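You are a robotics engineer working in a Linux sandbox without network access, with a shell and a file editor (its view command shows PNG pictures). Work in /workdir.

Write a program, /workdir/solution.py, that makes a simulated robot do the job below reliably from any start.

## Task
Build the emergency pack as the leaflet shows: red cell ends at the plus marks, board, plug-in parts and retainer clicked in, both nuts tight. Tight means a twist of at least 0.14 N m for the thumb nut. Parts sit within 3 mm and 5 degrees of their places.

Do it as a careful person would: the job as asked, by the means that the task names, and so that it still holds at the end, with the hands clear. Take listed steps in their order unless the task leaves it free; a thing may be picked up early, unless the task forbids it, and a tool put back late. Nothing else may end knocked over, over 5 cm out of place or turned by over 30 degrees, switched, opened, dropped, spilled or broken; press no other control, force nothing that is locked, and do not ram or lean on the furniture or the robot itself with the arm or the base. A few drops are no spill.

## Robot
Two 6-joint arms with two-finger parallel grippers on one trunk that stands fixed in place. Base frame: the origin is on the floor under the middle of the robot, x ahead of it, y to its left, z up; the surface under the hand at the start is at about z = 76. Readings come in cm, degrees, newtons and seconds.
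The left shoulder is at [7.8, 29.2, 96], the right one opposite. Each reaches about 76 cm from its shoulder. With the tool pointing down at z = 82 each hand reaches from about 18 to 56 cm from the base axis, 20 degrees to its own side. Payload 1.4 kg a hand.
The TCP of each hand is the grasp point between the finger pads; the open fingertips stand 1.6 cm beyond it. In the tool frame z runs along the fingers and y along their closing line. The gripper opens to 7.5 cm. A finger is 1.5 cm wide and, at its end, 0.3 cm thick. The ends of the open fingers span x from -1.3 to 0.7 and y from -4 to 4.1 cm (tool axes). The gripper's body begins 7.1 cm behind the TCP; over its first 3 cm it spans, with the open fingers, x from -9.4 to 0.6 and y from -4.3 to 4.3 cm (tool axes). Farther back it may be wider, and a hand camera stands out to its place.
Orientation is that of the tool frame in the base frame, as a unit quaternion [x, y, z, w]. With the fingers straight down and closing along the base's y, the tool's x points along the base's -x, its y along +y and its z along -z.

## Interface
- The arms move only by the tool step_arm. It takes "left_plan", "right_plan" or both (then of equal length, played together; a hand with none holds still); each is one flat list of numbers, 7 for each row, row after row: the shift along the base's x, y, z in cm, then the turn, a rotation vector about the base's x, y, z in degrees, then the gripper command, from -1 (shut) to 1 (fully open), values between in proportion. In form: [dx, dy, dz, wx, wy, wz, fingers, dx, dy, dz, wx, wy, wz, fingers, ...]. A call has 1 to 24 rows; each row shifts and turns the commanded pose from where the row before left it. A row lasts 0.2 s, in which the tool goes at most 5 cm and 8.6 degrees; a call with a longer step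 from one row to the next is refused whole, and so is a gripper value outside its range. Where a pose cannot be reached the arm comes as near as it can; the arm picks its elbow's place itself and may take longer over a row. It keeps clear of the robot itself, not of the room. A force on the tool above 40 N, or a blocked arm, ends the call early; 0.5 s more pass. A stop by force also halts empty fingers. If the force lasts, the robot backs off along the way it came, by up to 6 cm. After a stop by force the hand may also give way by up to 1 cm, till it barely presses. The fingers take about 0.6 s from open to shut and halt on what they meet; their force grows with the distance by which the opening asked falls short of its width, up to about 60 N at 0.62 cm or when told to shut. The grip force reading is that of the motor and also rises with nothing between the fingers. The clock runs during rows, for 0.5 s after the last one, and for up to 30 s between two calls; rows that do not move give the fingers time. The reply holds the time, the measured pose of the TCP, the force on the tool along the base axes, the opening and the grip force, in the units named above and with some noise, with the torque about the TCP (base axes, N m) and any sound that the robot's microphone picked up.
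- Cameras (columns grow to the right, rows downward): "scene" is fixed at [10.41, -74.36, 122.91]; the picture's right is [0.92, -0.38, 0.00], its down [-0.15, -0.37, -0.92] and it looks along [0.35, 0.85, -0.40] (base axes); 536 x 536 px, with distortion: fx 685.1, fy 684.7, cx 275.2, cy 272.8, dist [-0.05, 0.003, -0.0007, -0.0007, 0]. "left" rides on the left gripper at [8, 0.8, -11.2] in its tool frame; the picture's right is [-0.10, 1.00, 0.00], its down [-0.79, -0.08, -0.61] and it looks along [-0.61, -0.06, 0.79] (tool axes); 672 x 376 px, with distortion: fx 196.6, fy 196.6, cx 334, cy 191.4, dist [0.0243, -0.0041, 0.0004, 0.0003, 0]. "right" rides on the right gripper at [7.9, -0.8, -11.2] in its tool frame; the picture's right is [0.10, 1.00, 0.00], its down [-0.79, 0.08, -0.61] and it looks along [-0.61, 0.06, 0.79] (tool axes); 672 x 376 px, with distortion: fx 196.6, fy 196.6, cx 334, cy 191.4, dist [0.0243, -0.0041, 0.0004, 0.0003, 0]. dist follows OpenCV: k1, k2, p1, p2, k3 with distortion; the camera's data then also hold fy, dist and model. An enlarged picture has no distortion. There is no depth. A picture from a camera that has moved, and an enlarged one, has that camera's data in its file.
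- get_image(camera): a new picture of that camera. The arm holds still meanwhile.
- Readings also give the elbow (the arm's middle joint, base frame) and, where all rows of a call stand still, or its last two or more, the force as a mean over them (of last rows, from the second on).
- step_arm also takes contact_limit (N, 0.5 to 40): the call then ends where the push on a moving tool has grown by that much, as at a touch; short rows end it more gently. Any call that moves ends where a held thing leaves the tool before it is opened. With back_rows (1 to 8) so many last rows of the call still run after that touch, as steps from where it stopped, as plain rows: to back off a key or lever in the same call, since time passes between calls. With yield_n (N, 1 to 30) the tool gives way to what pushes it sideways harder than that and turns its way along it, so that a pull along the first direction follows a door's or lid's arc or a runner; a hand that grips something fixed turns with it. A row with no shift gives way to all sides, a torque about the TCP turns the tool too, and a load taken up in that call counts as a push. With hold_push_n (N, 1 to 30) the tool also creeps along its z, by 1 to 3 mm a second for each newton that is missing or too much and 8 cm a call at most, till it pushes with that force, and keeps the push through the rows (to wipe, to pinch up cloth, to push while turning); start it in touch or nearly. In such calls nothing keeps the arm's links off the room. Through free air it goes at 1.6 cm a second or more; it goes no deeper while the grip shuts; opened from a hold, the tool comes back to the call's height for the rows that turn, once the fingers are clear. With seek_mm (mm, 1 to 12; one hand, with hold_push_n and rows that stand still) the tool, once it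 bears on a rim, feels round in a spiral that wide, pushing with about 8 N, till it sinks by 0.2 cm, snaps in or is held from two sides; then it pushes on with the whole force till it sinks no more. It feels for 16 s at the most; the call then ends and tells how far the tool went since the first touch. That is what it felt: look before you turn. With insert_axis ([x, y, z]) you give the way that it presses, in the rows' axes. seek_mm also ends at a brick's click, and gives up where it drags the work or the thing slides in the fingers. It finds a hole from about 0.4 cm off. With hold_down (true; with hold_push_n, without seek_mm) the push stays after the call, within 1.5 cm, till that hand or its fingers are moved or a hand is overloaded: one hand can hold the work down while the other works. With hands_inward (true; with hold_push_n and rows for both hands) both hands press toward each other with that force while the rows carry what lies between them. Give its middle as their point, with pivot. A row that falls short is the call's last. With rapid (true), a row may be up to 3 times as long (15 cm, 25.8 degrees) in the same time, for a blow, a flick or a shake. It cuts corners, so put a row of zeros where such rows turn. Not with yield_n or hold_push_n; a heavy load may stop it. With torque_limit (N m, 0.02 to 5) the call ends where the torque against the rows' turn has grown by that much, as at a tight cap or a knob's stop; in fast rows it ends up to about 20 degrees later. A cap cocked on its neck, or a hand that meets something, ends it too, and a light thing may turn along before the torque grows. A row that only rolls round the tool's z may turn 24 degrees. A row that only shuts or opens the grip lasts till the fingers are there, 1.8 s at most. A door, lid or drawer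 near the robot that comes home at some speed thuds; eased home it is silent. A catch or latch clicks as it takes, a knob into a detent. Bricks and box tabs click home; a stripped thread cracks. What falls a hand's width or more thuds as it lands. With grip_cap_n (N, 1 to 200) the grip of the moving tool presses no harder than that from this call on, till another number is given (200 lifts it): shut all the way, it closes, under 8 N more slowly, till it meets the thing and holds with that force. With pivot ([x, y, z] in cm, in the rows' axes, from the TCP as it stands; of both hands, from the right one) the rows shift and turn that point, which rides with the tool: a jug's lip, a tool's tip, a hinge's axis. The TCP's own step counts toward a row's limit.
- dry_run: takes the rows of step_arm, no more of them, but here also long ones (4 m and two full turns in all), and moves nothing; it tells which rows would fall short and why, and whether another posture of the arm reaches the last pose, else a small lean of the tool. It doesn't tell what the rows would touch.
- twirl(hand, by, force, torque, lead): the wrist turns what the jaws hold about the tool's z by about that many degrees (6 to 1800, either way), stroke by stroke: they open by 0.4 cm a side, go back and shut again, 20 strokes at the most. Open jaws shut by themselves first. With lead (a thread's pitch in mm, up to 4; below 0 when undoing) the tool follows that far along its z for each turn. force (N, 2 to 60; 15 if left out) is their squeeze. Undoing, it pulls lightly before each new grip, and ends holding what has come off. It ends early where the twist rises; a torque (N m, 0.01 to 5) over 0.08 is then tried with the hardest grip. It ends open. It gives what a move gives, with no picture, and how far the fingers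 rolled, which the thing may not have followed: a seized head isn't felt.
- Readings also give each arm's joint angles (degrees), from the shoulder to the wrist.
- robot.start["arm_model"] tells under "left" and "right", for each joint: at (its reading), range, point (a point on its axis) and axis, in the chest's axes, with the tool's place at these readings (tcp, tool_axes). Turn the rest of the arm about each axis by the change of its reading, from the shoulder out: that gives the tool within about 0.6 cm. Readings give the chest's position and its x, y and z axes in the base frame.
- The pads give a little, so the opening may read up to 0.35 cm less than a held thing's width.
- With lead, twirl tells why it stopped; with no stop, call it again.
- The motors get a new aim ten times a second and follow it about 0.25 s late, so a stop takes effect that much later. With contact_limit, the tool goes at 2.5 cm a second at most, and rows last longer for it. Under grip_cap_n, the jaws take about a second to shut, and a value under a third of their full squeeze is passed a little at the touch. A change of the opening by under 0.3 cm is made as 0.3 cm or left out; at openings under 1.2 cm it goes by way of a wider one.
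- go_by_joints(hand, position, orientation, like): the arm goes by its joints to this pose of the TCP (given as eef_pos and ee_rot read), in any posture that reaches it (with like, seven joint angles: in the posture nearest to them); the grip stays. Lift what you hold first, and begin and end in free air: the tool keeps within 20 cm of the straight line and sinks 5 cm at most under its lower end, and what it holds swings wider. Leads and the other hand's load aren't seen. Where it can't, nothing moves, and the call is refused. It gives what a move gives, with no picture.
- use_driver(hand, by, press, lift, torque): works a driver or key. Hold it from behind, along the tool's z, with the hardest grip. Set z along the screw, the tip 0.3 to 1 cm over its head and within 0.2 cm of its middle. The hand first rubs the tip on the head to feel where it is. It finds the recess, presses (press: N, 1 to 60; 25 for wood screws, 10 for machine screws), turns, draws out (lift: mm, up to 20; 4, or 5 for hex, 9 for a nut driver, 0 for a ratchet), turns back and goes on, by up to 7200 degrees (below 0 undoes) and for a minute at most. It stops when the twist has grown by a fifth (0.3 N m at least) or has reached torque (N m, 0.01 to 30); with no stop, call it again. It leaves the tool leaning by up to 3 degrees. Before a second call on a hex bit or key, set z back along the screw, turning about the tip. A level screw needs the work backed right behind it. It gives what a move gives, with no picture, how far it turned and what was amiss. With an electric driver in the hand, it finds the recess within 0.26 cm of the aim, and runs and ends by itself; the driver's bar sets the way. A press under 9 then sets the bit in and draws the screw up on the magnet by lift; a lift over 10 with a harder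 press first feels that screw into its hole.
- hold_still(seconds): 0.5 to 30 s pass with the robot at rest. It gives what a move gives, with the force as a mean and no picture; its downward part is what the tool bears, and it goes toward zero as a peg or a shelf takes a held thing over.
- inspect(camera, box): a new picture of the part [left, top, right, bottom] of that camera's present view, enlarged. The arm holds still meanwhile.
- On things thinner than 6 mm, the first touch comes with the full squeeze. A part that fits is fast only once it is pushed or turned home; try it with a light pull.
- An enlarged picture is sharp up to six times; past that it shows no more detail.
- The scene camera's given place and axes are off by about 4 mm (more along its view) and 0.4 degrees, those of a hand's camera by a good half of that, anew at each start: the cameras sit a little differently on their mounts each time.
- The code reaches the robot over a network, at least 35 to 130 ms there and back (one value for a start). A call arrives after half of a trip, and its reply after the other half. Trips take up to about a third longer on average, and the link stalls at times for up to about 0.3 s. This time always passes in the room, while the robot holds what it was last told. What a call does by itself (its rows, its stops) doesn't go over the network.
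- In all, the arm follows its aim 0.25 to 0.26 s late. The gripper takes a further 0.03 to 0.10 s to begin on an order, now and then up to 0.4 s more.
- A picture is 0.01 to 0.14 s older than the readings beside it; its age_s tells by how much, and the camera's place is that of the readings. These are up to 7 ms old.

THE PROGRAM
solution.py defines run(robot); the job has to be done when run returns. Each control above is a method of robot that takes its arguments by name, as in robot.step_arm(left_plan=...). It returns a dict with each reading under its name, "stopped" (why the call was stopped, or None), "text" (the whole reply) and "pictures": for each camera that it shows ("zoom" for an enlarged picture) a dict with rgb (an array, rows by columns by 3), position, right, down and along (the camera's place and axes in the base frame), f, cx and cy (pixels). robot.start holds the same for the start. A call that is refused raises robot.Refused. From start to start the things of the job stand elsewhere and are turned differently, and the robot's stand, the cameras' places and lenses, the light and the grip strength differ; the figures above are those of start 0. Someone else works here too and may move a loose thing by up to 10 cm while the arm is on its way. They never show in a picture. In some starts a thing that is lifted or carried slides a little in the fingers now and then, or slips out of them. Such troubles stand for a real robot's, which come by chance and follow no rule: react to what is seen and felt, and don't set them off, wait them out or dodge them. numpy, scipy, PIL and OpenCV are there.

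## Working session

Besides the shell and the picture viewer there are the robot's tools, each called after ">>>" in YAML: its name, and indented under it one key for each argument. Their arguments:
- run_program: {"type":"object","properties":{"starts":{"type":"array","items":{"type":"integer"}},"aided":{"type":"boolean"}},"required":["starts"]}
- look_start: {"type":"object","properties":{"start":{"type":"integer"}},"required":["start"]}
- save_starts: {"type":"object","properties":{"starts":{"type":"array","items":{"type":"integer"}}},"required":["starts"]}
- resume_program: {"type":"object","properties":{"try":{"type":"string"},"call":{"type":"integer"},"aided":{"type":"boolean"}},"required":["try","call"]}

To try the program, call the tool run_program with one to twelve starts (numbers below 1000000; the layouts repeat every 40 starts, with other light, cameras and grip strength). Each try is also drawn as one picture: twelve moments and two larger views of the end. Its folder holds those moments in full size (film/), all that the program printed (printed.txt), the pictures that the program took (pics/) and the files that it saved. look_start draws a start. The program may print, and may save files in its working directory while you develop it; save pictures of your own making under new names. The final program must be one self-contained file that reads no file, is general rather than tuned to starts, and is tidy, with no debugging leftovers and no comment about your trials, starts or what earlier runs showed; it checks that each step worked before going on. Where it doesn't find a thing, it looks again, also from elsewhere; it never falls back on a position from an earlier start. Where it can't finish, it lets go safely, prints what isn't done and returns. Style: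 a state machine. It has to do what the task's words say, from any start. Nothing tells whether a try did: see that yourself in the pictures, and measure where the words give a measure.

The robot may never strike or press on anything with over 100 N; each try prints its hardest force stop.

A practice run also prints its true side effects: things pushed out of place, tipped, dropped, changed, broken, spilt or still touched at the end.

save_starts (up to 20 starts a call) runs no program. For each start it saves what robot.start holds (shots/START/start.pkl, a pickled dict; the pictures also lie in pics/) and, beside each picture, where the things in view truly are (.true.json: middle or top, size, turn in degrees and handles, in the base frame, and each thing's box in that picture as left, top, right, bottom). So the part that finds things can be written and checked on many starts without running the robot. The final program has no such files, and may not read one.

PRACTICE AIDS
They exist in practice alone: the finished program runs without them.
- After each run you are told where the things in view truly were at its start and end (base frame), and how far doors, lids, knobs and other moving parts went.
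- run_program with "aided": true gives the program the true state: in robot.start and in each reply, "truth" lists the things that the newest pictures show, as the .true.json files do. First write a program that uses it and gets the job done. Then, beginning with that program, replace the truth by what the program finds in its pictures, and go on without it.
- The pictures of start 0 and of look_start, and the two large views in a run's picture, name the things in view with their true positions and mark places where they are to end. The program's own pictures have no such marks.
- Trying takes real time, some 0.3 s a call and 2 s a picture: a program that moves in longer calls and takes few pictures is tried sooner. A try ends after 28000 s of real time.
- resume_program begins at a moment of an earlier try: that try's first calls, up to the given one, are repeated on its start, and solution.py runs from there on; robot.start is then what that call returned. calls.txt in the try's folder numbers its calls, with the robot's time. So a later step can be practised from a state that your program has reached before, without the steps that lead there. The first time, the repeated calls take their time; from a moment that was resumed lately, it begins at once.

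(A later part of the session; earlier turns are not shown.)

View /workdir/tmp/a.png

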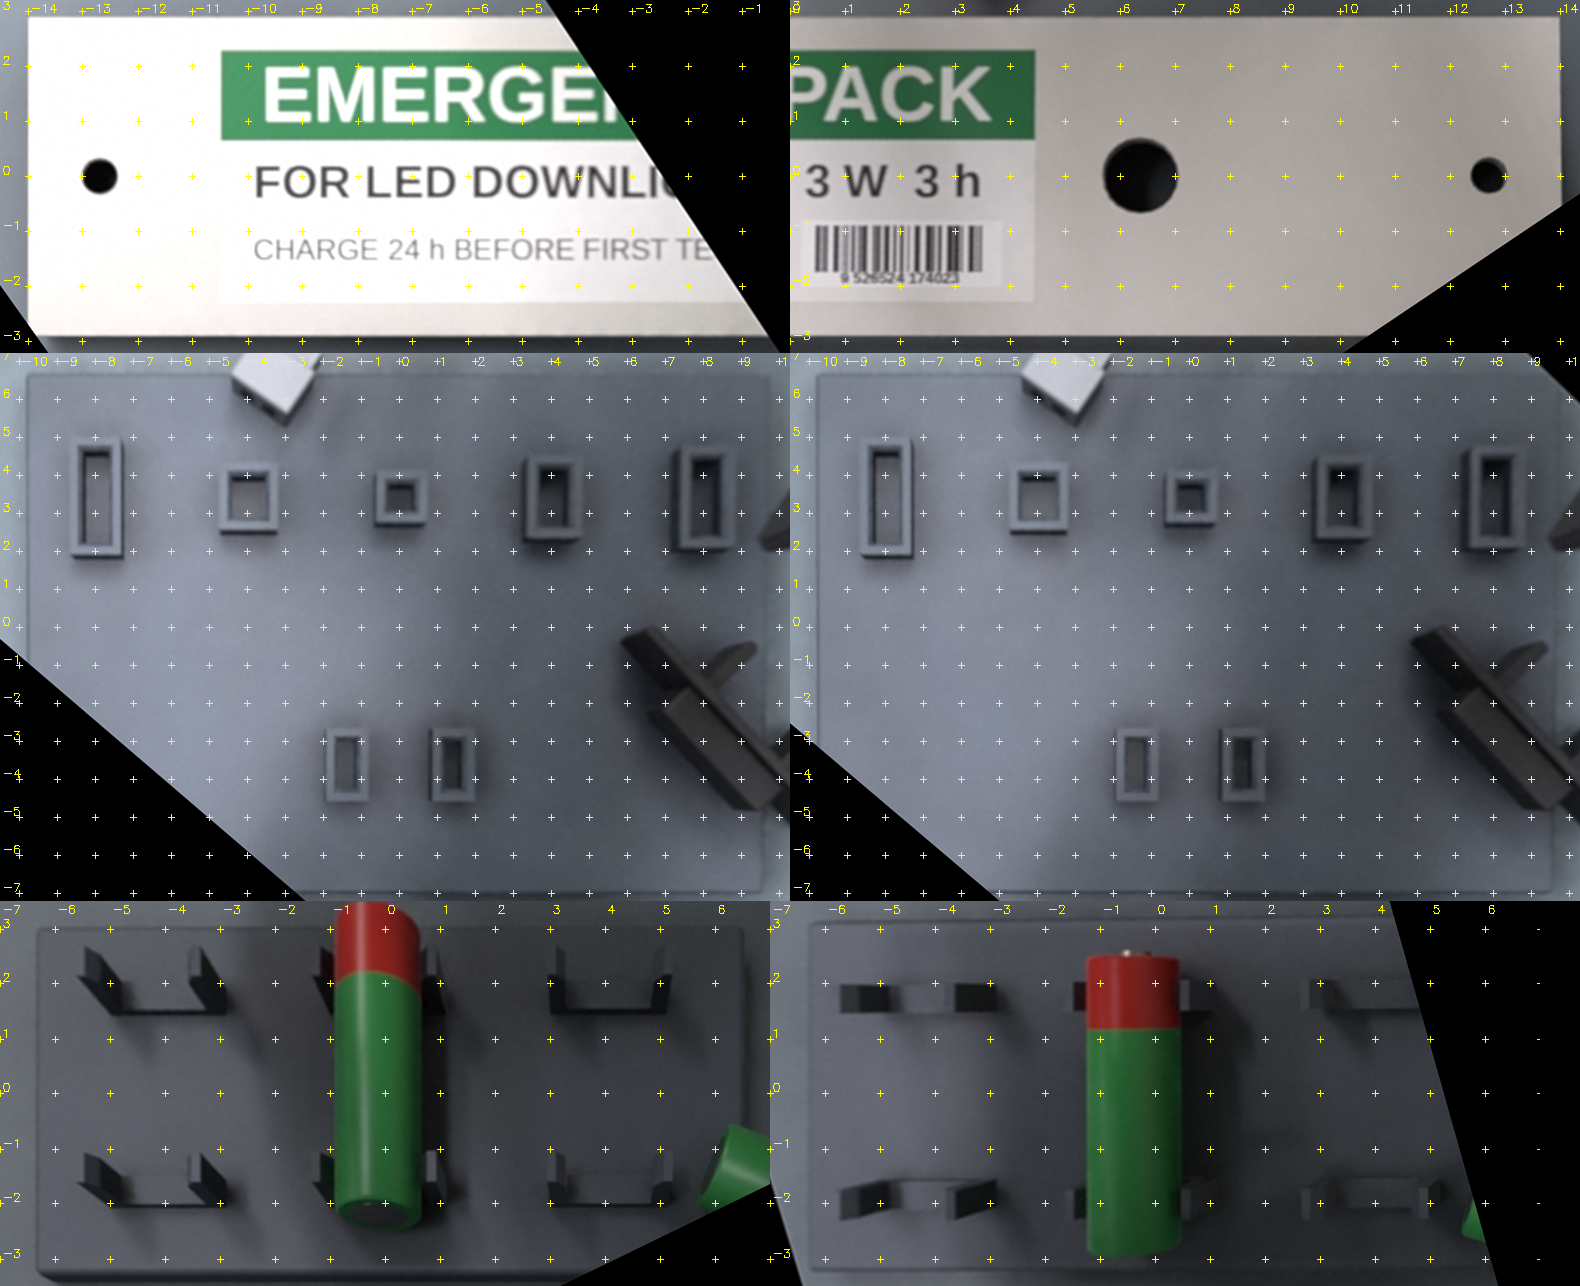

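```bash
cd /workdir && ls && cat src/a_geometry.py && cat exlib.py && cat py
```

```text
__pycache__
devlib.py
exlib.py
metro.py
mont.py
pics
py
runs
shots
solution.py
src
start0
summ.py
tmp
import math

import cv2
import numpy as np
from scipy.spatial.transform import Rotation

# ---------------------------------------------------------------- geometry
# Lengths are in cm and angles in degrees. A pose is a 4 x 4 matrix.

TABLE_Z = 76.0
X, Y, Z = np.eye(3)


def unit(v):
    v = np.asarray(v, float)
    return v / max(np.linalg.norm(v), 1e-12)


def rot(vector):
    """Rotation matrix of a rotation vector."""
    return cv2.Rodrigues(np.radians(np.asarray(vector, float)))[0]


def rotvec(matrix):
    return np.degrees(Rotation.from_matrix(matrix[:3, :3]).as_rotvec())


def rx(a):
    c, s = math.cos(math.radians(a)), math.sin(math.radians(a))
    return np.array([[1, 0, 0], [0, c, -s], [0, s, c]])


def ry(a):
    c, s = math.cos(math.radians(a)), math.sin(math.radians(a))
    return np.array([[c, 0, s], [0, 1, 0], [-s, 0, c]])


def rz(a):
    c, s = math.cos(math.radians(a)), math.sin(math.radians(a))
    return np.array([[c, -s, 0], [s, c, 0], [0, 0, 1]])


def pose(position=(0, 0, 0), rotation=None):
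    T = np.eye(4)
    T[:3, 3] = position
    if rotation is not None:
        T[:3, :3] = rotation
    return T


def inv(T):
    return pose(-T[:3, :3].T @ T[:3, 3], T[:3, :3].T)


def apply(T, points):
    return np.asarray(points, float) @ T[:3, :3].T + T[:3, 3]


def shifted(T, by):
    return pose(T[:3, 3] + by, T[:3, :3])


def gap(A, B):
    """Shift and turn, in the outer axes, that take pose A to pose B."""
    return B[:3, 3] - A[:3, 3], rotvec(B[:3, :3] @ A[:3, :3].T)


def wrap(angle):
    return (angle + 180.0) % 360.0 - 180.0


def heading(v):
    return math.degrees(math.atan2(v[1], v[0]))


def angle_between(a, b):
    return math.degrees(math.acos(np.clip(unit(a) @ unit(b), -1, 1)))


def tool_down(yaw=0.0, lean=0.0):
    """Tool axes with the camera behind the heading `yaw`; `lean` swings the fingers ahead."""
    return rz(yaw) @ ry(180.0 - lean)


# -------------------------------------------------------------- kinematics

SIDE = {"left": -1.0, "right": 1.0}
JOINT_LOW = np.array([-148.0, -88.0, 20.0, -88.0, 2.0, -118.0])
JOINT_HIGH = np.array([173.0, 118.0, 175.0, 88.0, 178.0, 118.0])
SHOULDER_OUT, UPPER_ARM, WRIST_LINK = 2.0, 26.4, 7.4
FOREARM = np.array([-6.0, 0.0, 24.5])
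WRIST_TO_TCP = np.array([4.45, 0.0, 16.6])


def arm_base(side):
    return np.array([6.0, -30.0 * SIDE[side], 96.0])


def arm_frames(side, q):
    """Places and axes of the six joints, and the pose of the tool."""
    s = SIDE[side]
    R1 = rz(s * q[0])
    R2, R3, R4 = (R1 @ ry(sum(q[1:k])) for k in (2, 3, 4))
    R5 = R4 @ rx(s * (q[4] - 90.0))
    R6 = R5 @ rz(s * q[5])
    p1 = arm_base(side)
    p2 = p1 + R1[:, 0] * SHOULDER_OUT
    p3 = p2 + R2[:, 2] * UPPER_ARM
    p4 = p3 + R3 @ FOREARM
    p5 = p4 + R4[:, 2] * WRIST_LINK
    points = np.array([p1, p2, p3, p4, p5, p5])
    axes = np.array([s * Z, R1[:, 1], R1[:, 1], R1[:, 1], s * R4[:, 0], s * R5[:, 2]])
    return points, axes, pose(p5 + R6 @ WRIST_TO_TCP, R6)


def forward(side, q):
    return arm_frames(side, q)[2]


def inverse(side, T):
    """Joint angles (elbow up) for a tool pose, or None beyond the arm's length."""
    s = SIDE[side]
    wrist = T[:3, 3] - T[:3, :3] @ WRIST_TO_TCP - arm_base(side)
    azimuth = heading(wrist)
    local = rz(-azimuth) @ T[:3, :3]
    swing = -math.degrees(math.asin(np.clip(local[1, 2], -1, 1)))
    pitch = math.degrees(math.atan2(local[0, 2], local[2, 2])) % 360.0
    rest = rx(-swing) @ ry(-pitch) @ local
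    roll = heading(rest[:, 0])
    out = math.hypot(wrist[0], wrist[1]) - SHOULDER_OUT - WRIST_LINK * math.sin(math.radians(pitch))
    up = wrist[2] - WRIST_LINK * math.cos(math.radians(pitch))
    fore = float(np.linalg.norm(FOREARM))
    cosine = (out * out + up * up - UPPER_ARM ** 2 - fore ** 2) / (2 * UPPER_ARM * fore)
    if abs(cosine) > 1:
        return None
    bend = math.acos(cosine)
    q2 = math.degrees(math.atan2(out, up)
                      - math.atan2(fore * math.sin(bend), UPPER_ARM + fore * math.cos(bend)))
    q3 = math.degrees(bend - math.atan2(FOREARM[0], FOREARM[2]))
    return np.array([s * azimuth, q2, q3, pitch - q2 - q3, 90.0 + s * swing, s * roll])


def joint_room(side, T):
    """Degrees left to the nearest joint limit at a tool pose; negative where out of reach."""
    q = inverse(side, T)
    if q is None:
        return -99.0
    return float(min((q - JOINT_LOW).min(), (JOINT_HIGH - q).min()))
"""Helpers for experiments only."""
import sys, pickle, time
sys.path.insert(0,'/workdir')
import devlib; devlib.load(globals(),'a_')
np.set_printoptions(precision=2,suppress=True,linewidth=200)
def mount(side):
    R=rz(5.7*-SIDE[side])@np.array([[0,-math.cos(math.radians(37.7)),-math.sin(math.radians(37.7))],[1,0,0],[0,-math.sin(math.radians(37.7)),math.cos(math.radians(37.7))]])
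    return pose([7.93,-0.78*SIDE[side],-11.2],R)
class Ex:
    def __init__(s,robot):
        s.robot=robot; s.r=dict(robot.start); s.log=[]; s.grip={k:(1.0 if s.r[k+'_opening']>7 else -1.0) for k in SIDE}
        s.cmd={k:s.pose(k) for k in SIDE}; s.truth={}; s.upd(robot.start)
    def upd(s,r):
        s.r.update(r)
        for t in r.get('truth',[]): s.truth.setdefault(t['name'],[]); s.truth[t['name']]=[u for u in s.truth[t['name']] if t['name'] in('battery cell','thumb nut') and np.linalg.norm(np.subtract(u['centre'],t['centre']))>1]+[t]
        return r
    def pose(s,side): return pose(s.r[side+'_eef_pos'],Rotation.from_quat(s.r[side+'_ee_rot']).as_matrix())
    def q(s,side): return np.array(s.r[side+'_joint angles'])[[0,1,3,4,5,6]]
    def rows(s,side,poses,**k):
        for i in range(0,len(poses),24):
            plan=[]
            for P in poses[i:i+24]:
                d,w=gap(s.cmd[side],P); plan+=[*map(float,d),*map(float,w),float(s.grip[side])]; s.cmd[side]=P
            r=s.upd(s.robot.step_arm(**{side+'_plan':plan},**k))
            extra=[l for l in r['text'].split('\n') if not l.startswith(('t:','left_','right_','chest','left joints','right joints'))]
            if extra or r['stopped']: print('   !',r['stopped'],extra)
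            if r['stopped']: s.cmd[side]=s.pose(side); return r
        return r
    def line(s,side,T,step=3.0,turn=7.0,**k):
        A=s.cmd[side]; d,w=gap(A,T); n=max(1,int(math.ceil(max(np.linalg.norm(d)/step,np.linalg.norm(w)/turn))))
        return s.rows(side,[pose(A[:3,3]+d*f,rot(w*f)@A[:3,:3]) for f in np.arange(1,n+1)/n],**k)
    def joint(s,side,T):
        q0=inverse(side,s.cmd[side]); q1=inverse(side,T); n=1
        if joint_room(side,T)<0: print('unreachable',side,T[:3,3],q1); return None
        while True:
            P=[forward(side,q0+(q1-q0)*f) for f in np.arange(n+1)/n]
            if all(np.linalg.norm(gap(a,b)[0])<4.5 and np.linalg.norm(gap(a,b)[1])<8 for a,b in zip(P,P[1:])): break
            n+=1
        return s.rows(side,P[1:])
    def fingers(s,side,g,**k):
        s.grip[side]=g; return s.rows(side,[s.cmd[side]],**k)
    def snap(s,side,tag,point=None,zoom=1):
        if point is None and zoom==1: r=s.upd(s.robot.get_image(camera=side)); p=r['pictures'][side]
        else:
            c=apply(inv(s.pose(side)@mount(side)),point); u,v=334+196.6*c[0]/c[2],191.4+196.6*c[1]/c[2]
            w,h=672/zoom,376/zoom; l=float(np.clip(u-w/2,0,672-w)); t=float(np.clip(v-h/2,0,376-h))
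            r=s.upd(s.robot.inspect(camera=side,box=[int(l),int(t),int(l+w),int(t+h)])); p=r['pictures']['zoom']
        s.log.append(dict(tag=tag,side=side,pic=p,T=s.pose(side),q=s.q(side),opening=s.r[side+'_opening'],truth=r.get('truth'),read={k:v for k,v in s.r.items() if k.startswith(('left','right'))}))
        cv2.imwrite(f'{len(s.log)-1:03d}_{tag}.png',p['rgb'][:,:,::-1]); return p
    def save(s): pickle.dump(s.log,open('log.pkl','wb'))

def station(e,side,name,point,yaw,lean,dist,off=25):
    R=tool_down(yaw,lean); M=mount(side); C=R@M[:3,:3]
    d=C@np.array([0,-math.sin(math.radians(off)),math.cos(math.radians(off))])
    T=pose(np.array(point)-d*dist-R@M[:3,3],R)
    if T[2,3]<83.5: T[2,3]=83.5
    if e.joint(side,T) is None: return False
    e.robot.hold_still(seconds=0.5); return True
#!/bin/bash
rm -f /workdir/tmp/*.png; cd /workdir; PYTHONPATH=/workdir:$PYTHONPATH python3 "$@"
```

```bash
cd /workdir && cat src/b_shapes.py && cat src/d_vision.py
```

```text
# ------------------------------------------------------------------ shapes

def rectangle(x0, x1, y0, y1, z):
    return np.array([[x0, y0, z], [x1, y0, z], [x1, y1, z], [x0, y1, z]], float)


def circle(x, y, radius, z, count=20):
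    a = np.arange(count) * 2 * math.pi / count
    return np.column_stack([x + radius * np.cos(a), y + radius * np.sin(a), np.full(count, z)])


class Shape:
    """A thing as convex solids, which hide what lies behind them, and the edges a camera sees."""

    def __init__(self):
        self.edges = []      # start, end, the normals of both faces, and whether it is rounded
        self.solids = []     # corners and bounding planes
        self._arrays = None

    def prism(self, bottom, top, rounded=False, edges=True, foot=True, head=True):
        bottom, top = np.asarray(bottom, float), np.asarray(top, float)
        corners = np.vstack([bottom, top])
        middle = corners.mean(0)

        def plane(a, b, c):
            n = unit(np.cross(b - a, c - a))
            n = n if n @ (a - middle) > 0 else -n
            return np.append(n, n @ a)

        count = len(bottom)
        low, high = plane(*bottom[:3]), plane(*top[:3])
        sides = [plane(bottom[i], bottom[(i + 1) % count], top[i]) for i in range(count)]
        self.solids.append((corners, np.array([low, high] + sides)))
        for i in range(count if edges else 0):
            j = (i + 1) % count
            self.edges.append((bottom[i], top[i], sides[i][:3], sides[i - 1][:3], rounded))
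            if foot:
                self.edges.append((bottom[i], bottom[j], sides[i][:3], low[:3], False))
            if head:
                self.edges.append((top[i], top[j], sides[i][:3], high[:3], False))
        return self

    def box(self, x0, x1, y0, y1, z0, z1, **options):
        return self.prism(rectangle(x0, x1, y0, y1, z0), rectangle(x0, x1, y0, y1, z1), **options)

    def block(self, x, y, half_x, half_y, z0, z1, **options):
        return self.box(x - half_x, x + half_x, y - half_y, y + half_y, z0, z1, **options)

    def cylinder(self, x, y, radius, z0, z1, **options):
        return self.prism(circle(x, y, radius, z0), circle(x, y, radius, z1), True, **options)

    def outline(self, corners, normal=Z):
        """A mark drawn on a face."""
        corners = np.asarray(corners, float)
        for a, b in zip(corners, np.roll(corners, -1, 0)):
            self.edges.append((a, b, normal, normal, False))
        return self

    def frame(self, x, y, half_x, half_y, wall, z0, z1, floor, bevel=0.1, drop=0.15):
        """Four walls round an opening whose mouth has these half sizes and narrows by a bevel."""
        def ring(grow, z):
            return rectangle(x - half_x - grow, x + half_x + grow, y - half_y - grow, y + half_y + grow, z)

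        foot, rim, mouth = ring(wall, z0), ring(wall, z1), ring(0, z1)
        throat, base = ring(-bevel, z1 - drop), ring(-bevel, floor)
        outward = np.array([-Y, X, Y, -X])
        for i, n in enumerate(outward):
            j, slope = (i + 1) % 4, unit(bevel * Z - drop * n)
            self.edges += [(foot[i], foot[j], n, n, False), (rim[i], rim[j], n, Z, False),
                           (foot[i], rim[i], n, outward[i - 1], False),
                           (mouth[i], mouth[j], slope, Z, False), (throat[i], throat[j], slope, -n, False),
                           (base[i], base[j], -n, -n, False)]
            section = [[foot[k], rim[k], mouth[k], throat[k], [*base[k][:2], z0]] for k in (i, j)]
            along = unit(rim[j] - rim[i])
            section = [p + np.outer((rim[k] - p) @ along, along) for k, p in zip((i, j), np.array(section))]
            self.prism(*section, edges=False)
        return self

    def add(self, other, T=np.eye(4), edges=True):
        R, t = T[:3, :3], T[:3, 3]
        if edges:
            self.edges += [(R @ a + t, R @ b + t, R @ m, R @ n, r) for a, b, m, n, r in other.edges]
        for corners, planes in other.solids:
            normals = planes[:, :3] @ R.T
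            self.solids.append((apply(T, corners), np.column_stack([normals, planes[:, 3] + normals @ t])))
        self._arrays = None
        return self

    def arrays(self):
        if self._arrays is None:
            columns = [np.array(column) for column in zip(*self.edges)]
            planes = np.vstack([p for _, p in self.solids]).astype(np.float32)
            firsts = np.cumsum([0] + [len(p) for _, p in self.solids[:-1]])
            self._arrays = columns, planes, firsts
        return self._arrays

    def corners(self):
        return np.vstack([c for c, _ in self.solids])

    def hides(self, points, eye, margin=-0.015):
        """Which points are out of sight from `eye`; `margin` swells the solids."""
        _, planes, firsts = self.arrays()
        height = points.astype(np.float32) @ planes[:, :3].T - (planes[:, 3] + np.float32(margin))
        rate = (eye - points).astype(np.float32) @ planes[:, :3].T
        rate[np.abs(rate) < 1e-6] = 1e-6
        cross = -height / rate
        enter = np.maximum.reduceat(np.where(rate < 0, cross, 0), firsts, axis=1)
        leave = np.minimum.reduceat(np.where(rate > 0, cross, 1), firsts, axis=1)
        return (enter < leave).any(1)

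    def depth_inside(self, points):
        """How deep each point lies in the shape; outside it, minus about its distance."""
        _, planes, firsts = self.arrays()
        height = points @ planes[:, :3].T - planes[:, 3]
        return -np.maximum.reduceat(height, firsts, axis=1).min(1)

    def samples(self, eye, spacing):
        """Edge numbers and fractions of the points along the edges in sight from `eye`."""
        (a, b, m, n, rounded), _, _ = self.arrays()
        toward = eye - (a + b) / 2
        front_m, front_n = (m * toward).sum(1) > 0, (n * toward).sum(1) > 0
        usable = np.where(rounded, front_m != front_n, front_m | front_n)
        wanted = np.linalg.norm(b - a, axis=1) / spacing
        counts = np.diff(np.round(np.cumsum(wanted * usable)), prepend=0).astype(int)
        index = np.repeat(np.arange(len(a)), counts)
        fraction = (np.arange(len(index)) - np.repeat(np.cumsum(counts) - counts, counts) + 0.5) / counts[index]
        return index, fraction

    def points(self, index, fraction):
        """Those points, and the directions of their edges."""
        a, b = (column[index] for column in self.arrays()[0][:2])
        along = b - a
        return a + along * fraction[:, None], along / np.linalg.norm(along, axis=1)[:, None]


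# ------------------------------------------------------------------ vision

class View:
    """A picture without distortion, with the pose of its camera (x right, y down, z ahead)."""

    def __init__(self, picture, camera):
        self.rgb = picture["rgb"]
        self.f, self.centre = float(picture["f"]), np.array([picture["cx"], picture["cy"]], float) + PIXEL_SHIFT
        if "dist" in picture:
            square = np.array([[self.f, 0, self.centre[0]], [0, self.f, self.centre[1]], [0, 0, 1]])
            lens = square.copy()
            lens[1, 1] = picture.get("fy", self.f)
            self.rgb = cv2.undistort(self.rgb, lens, np.array(picture["dist"], float), None, square)
        self.size = np.array(self.rgb.shape[1::-1])
        self.camera = camera
        self.smooth = cv2.GaussianBlur(self.rgb.astype(np.float32), (0, 0), 0.8)
        self.screens = []        # shapes in front of the scene: (shape, pose in the camera's frame, margin)
        self._slopes = {}

    def pixels(self, points):
        """Pixels of points given in the camera's frame."""
        return points[..., :2] / np.maximum(points[..., 2:], 0.1) * self.f + self.centre

    def project(self, points):
        return self.pixels(apply(inv(self.camera), points))

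    def ray(self, pixels):
        flat = (np.asarray(pixels, float) - self.centre) / self.f
        return np.concatenate([flat, np.ones_like(flat[..., :1])], -1) @ self.camera[:3, :3].T

    def on_plane(self, pixels, z):
        ray, eye = self.ray(pixels), self.camera[:3, 3]
        return eye + ray * ((z - eye[2]) / np.minimum(ray[..., 2:], -1e-3))

    def within(self, pixels, border=3):
        return ((pixels > border) & (pixels < self.size - 1 - border)).all(-1)

    def screened(self, points):
        """Which points, in the camera's frame, lie behind the fingers or what they hold."""
        hidden = np.zeros(len(points), bool)
        for shape, T, margin in self.screens:
            back = inv(T)
            hidden |= shape.hides(apply(back, points), back[:3, 3], margin)
        return hidden

    def colours(self, pixels):
        pixels = np.asarray(pixels, np.float32)
        grid = pixels.reshape(-1, pixels.shape[-2], 2) if pixels.ndim > 2 else pixels.reshape(-1, 1, 2)
        found = cv2.remap(self.smooth, grid, None, cv2.INTER_LINEAR, borderMode=cv2.BORDER_REPLICATE)
        return found.reshape(pixels.shape[:-1] + (3,))

    def slopes(self, slack):
        """For eight directions, how much of an edge lies within about `slack` pixels (0 to 1)."""
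        slack = max(1, int(round(slack)))
        if slack not in self._slopes:
            level = self.smooth.mean(2) + 25.0
            gx, gy = (cv2.Sobel(self.smooth, cv2.CV_32F, *d, ksize=3) / 8 for d in ((1, 0), (0, 1)))
            xx, xy, yy = (gx * gx).mean(2), (gx * gy).mean(2), (gy * gy).mean(2)
            strength = np.sqrt(xx + yy) / level
            strength = strength ** 2 / (strength ** 2 + EDGE_CONTRAST ** 2)
            direction = 0.5 * np.arctan2(2 * xy, xx - yy)
            disc = cv2.getStructuringElement(cv2.MORPH_ELLIPSE, (slack // 2 * 2 + 1,) * 2)
            maps = []
            for k in range(8):
                along = strength * np.cos(direction - k * math.pi / 8) ** 8
                maps.append(cv2.GaussianBlur(cv2.dilate(along.astype(np.float32), disc), (0, 0), 0.5 * slack))
            self._slopes[slack] = np.array(maps)
        return self._slopes[slack]


PIXEL_SHIFT = -0.5
EDGE_CONTRAST = 0.015


def visible_edges(shape, T, view, spacing=6.0, most=900):
    """Points on the edges of a shape at pose T that the view shows, about `spacing` pixels apart."""
    M = inv(view.camera) @ T
    eye = inv(M)[:3, 3]
    distance = np.linalg.norm(shape.corners() - eye, axis=1)
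    index, fraction = shape.samples(eye, spacing * 0.5 * (distance.min() + distance.mean()) / view.f)
    points = shape.points(index, fraction)[0]
    seen = apply(M, points)
    keep = np.flatnonzero((seen[:, 2] > 1) & view.within(view.pixels(seen)))
    keep = keep[::1 + len(keep) // (2 * most)]
    keep = keep[~shape.hides(points[keep], eye)]
    keep = keep[~view.screened(seen[keep])]
    return index[keep], fraction[keep]


def edge_pixels(points, directions, T, view):
    """Pixels of edge points, and the normals of their edges in the picture."""
    M = inv(view.camera) @ T
    pixels = view.pixels(apply(M, points))
    along = view.pixels(apply(M, points + 0.01 * directions)) - pixels
    along /= np.linalg.norm(along, axis=1)[:, None] + 1e-9
    return pixels, np.column_stack([-along[:, 1], along[:, 0]])


def edge_candidates(view, pixels, normals, reach):
    """Offsets along the normals at which the picture has an edge, and their weights."""
    steps = np.arange(-reach - 2, reach + 3, dtype=float)
    tangents = np.column_stack([normals[:, 1], -normals[:, 0]])
    line = pixels[:, None] + steps[None, :, None] * normals[:, None]
    rows = [view.colours(line + k * tangents[:, None]) for k in (-1.5, 0, 1.5)]
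    profile = sum(rows) / 3
    across = np.sqrt(((profile[:, 2:] - profile[:, :-2]) ** 2).mean(2)) / 2
    lengthwise = np.sqrt(((rows[2] - rows[0])[:, 1:-1] ** 2).mean(2)) / 3
    before, here, after = across[:, :-2], across[:, 1:-1], across[:, 2:]
    peak = (here >= before) & (here > after) & (lengthwise[:, 1:-1] < 0.6 * here)
    offsets = steps[2:-2] + 0.5 * (before - after) / np.minimum(before - 2 * here + after, -1e-6) * peak
    strength = here / (profile[:, 2:-2].mean(2) + 25.0)
    return offsets, peak * strength ** 2 / (strength ** 2 + EDGE_CONTRAST ** 2)


def nudge(T, step):
    """A pose moved by a shift and a turn in its own axes."""
    return T @ pose(step[:3], rot(step[3:]))


class Fit:
    """A pose found in pictures, the share of the edges that agree, and its information matrix."""

    def __init__(self, T, support=0.0, information=None, count=0):
        self.pose, self.support, self.information, self.count = T, support, information, count


def fit_edges(shape, T, views, spread, reaches=(8, 4, 3), prior=None):
    """Refine a pose till the shape's edges lie on those of the views.

    `spread` tells how far, along and about its own axes, it may lie from `prior`.
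    """
    prior = T if prior is None else prior
    stiffness = np.diag(1.0 / np.square(spread)) if np.ndim(spread) == 1 else np.linalg.inv(spread)
    result = Fit(T, information=stiffness)
    for reach in reaches:
        found = []
        for view in views:
            points, directions = shape.points(*visible_edges(shape, T, view))
            if len(points) >= 6:
                pixels, normals = edge_pixels(points, directions, T, view)
                found.append((view, points, pixels, normals) + edge_candidates(view, pixels, normals, reach))
        if not found:
            return result
        for width in (0.6 * reach, 0.45 * reach, 0.33 * reach, 0.25 * reach):
            width = max(width, 0.8)
            off = inv(prior) @ T
            H, g = stiffness.copy(), -stiffness @ np.append(off[:3, 3], rotvec(off))
            agree = []
            for view, points, pixels, normals, offsets, weights in found:
                M = inv(view.camera) @ T
                seen = apply(M, points)
                errors = offsets - ((view.pixels(seen) - pixels) * normals).sum(1)[:, None]
                merit = weights / (1 + (errors / width) ** 2) ** 2
                best = np.arange(len(points)), merit.argmax(1)
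                error, weight = errors[best], merit[best]
                pull = np.column_stack([normals, -(normals * seen[:, :2]).sum(1) / seen[:, 2]])
                pull = (pull * view.f / seen[:, 2:]) @ M[:3, :3]
                J = np.hstack([pull, np.radians(np.cross(points, pull))])
                weight = weight * min(0.5, 60.0 / len(points))
                H += J.T @ (J * weight[:, None])
                g += J.T @ (weight * error)
                agree.append(weights[best] * np.exp(-0.5 * (error / 1.5) ** 2))
            T = nudge(T, np.linalg.solve(H, g))
        agree = np.concatenate(agree)
        result = Fit(T, float(agree.mean()), H, len(agree))
    return result


def search_edges(shape, poses, view, reach, slack=3.0, keep=3, bonus=None):
    """The best of the given poses, each tried with level shifts of up to `reach`."""
    maps = view.slopes(slack)
    ranked = []
    for T in poses:
        points, directions = shape.points(*visible_edges(shape, T, view, 8.0, 200))
        if len(points) < 6:
            continue
        pixels, normals = edge_pixels(points, directions, T, view)
        bins = np.round(np.arctan2(normals[:, 1], normals[:, 0]) * 8 / math.pi).astype(int) % 8
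        placed = apply(T, points)
        per_x, per_y = (view.project(placed + 0.1 * axis) * 10 - pixels * 10 for axis in (X, Y))
        step = 0.9 * slack / np.median(np.maximum(np.hypot(*per_x.T), np.hypot(*per_y.T)))
        line = np.arange(-math.ceil(reach / step), math.ceil(reach / step) + 1) * step
        shifts = np.array(np.meshgrid(line, line)).reshape(2, -1).T
        shifts = shifts[np.hypot(*shifts.T) <= reach + step / 2]
        at = pixels + shifts[:, :1, None] * per_x + shifts[:, 1:, None] * per_y
        u, v = (np.clip(at[..., k] + 0.5, 0, view.size[k] - 1).astype(np.int32) for k in (0, 1))
        scores = maps[bins, v, u].mean(1)
        if bonus is not None:
            scores = scores + bonus(T, shifts)
        best = scores.argmax()
        ranked.append((float(scores[best]), shifted(T, np.append(shifts[best], 0))))
    ranked.sort(key=lambda item: -item[0])
    return ranked[:keep]
```

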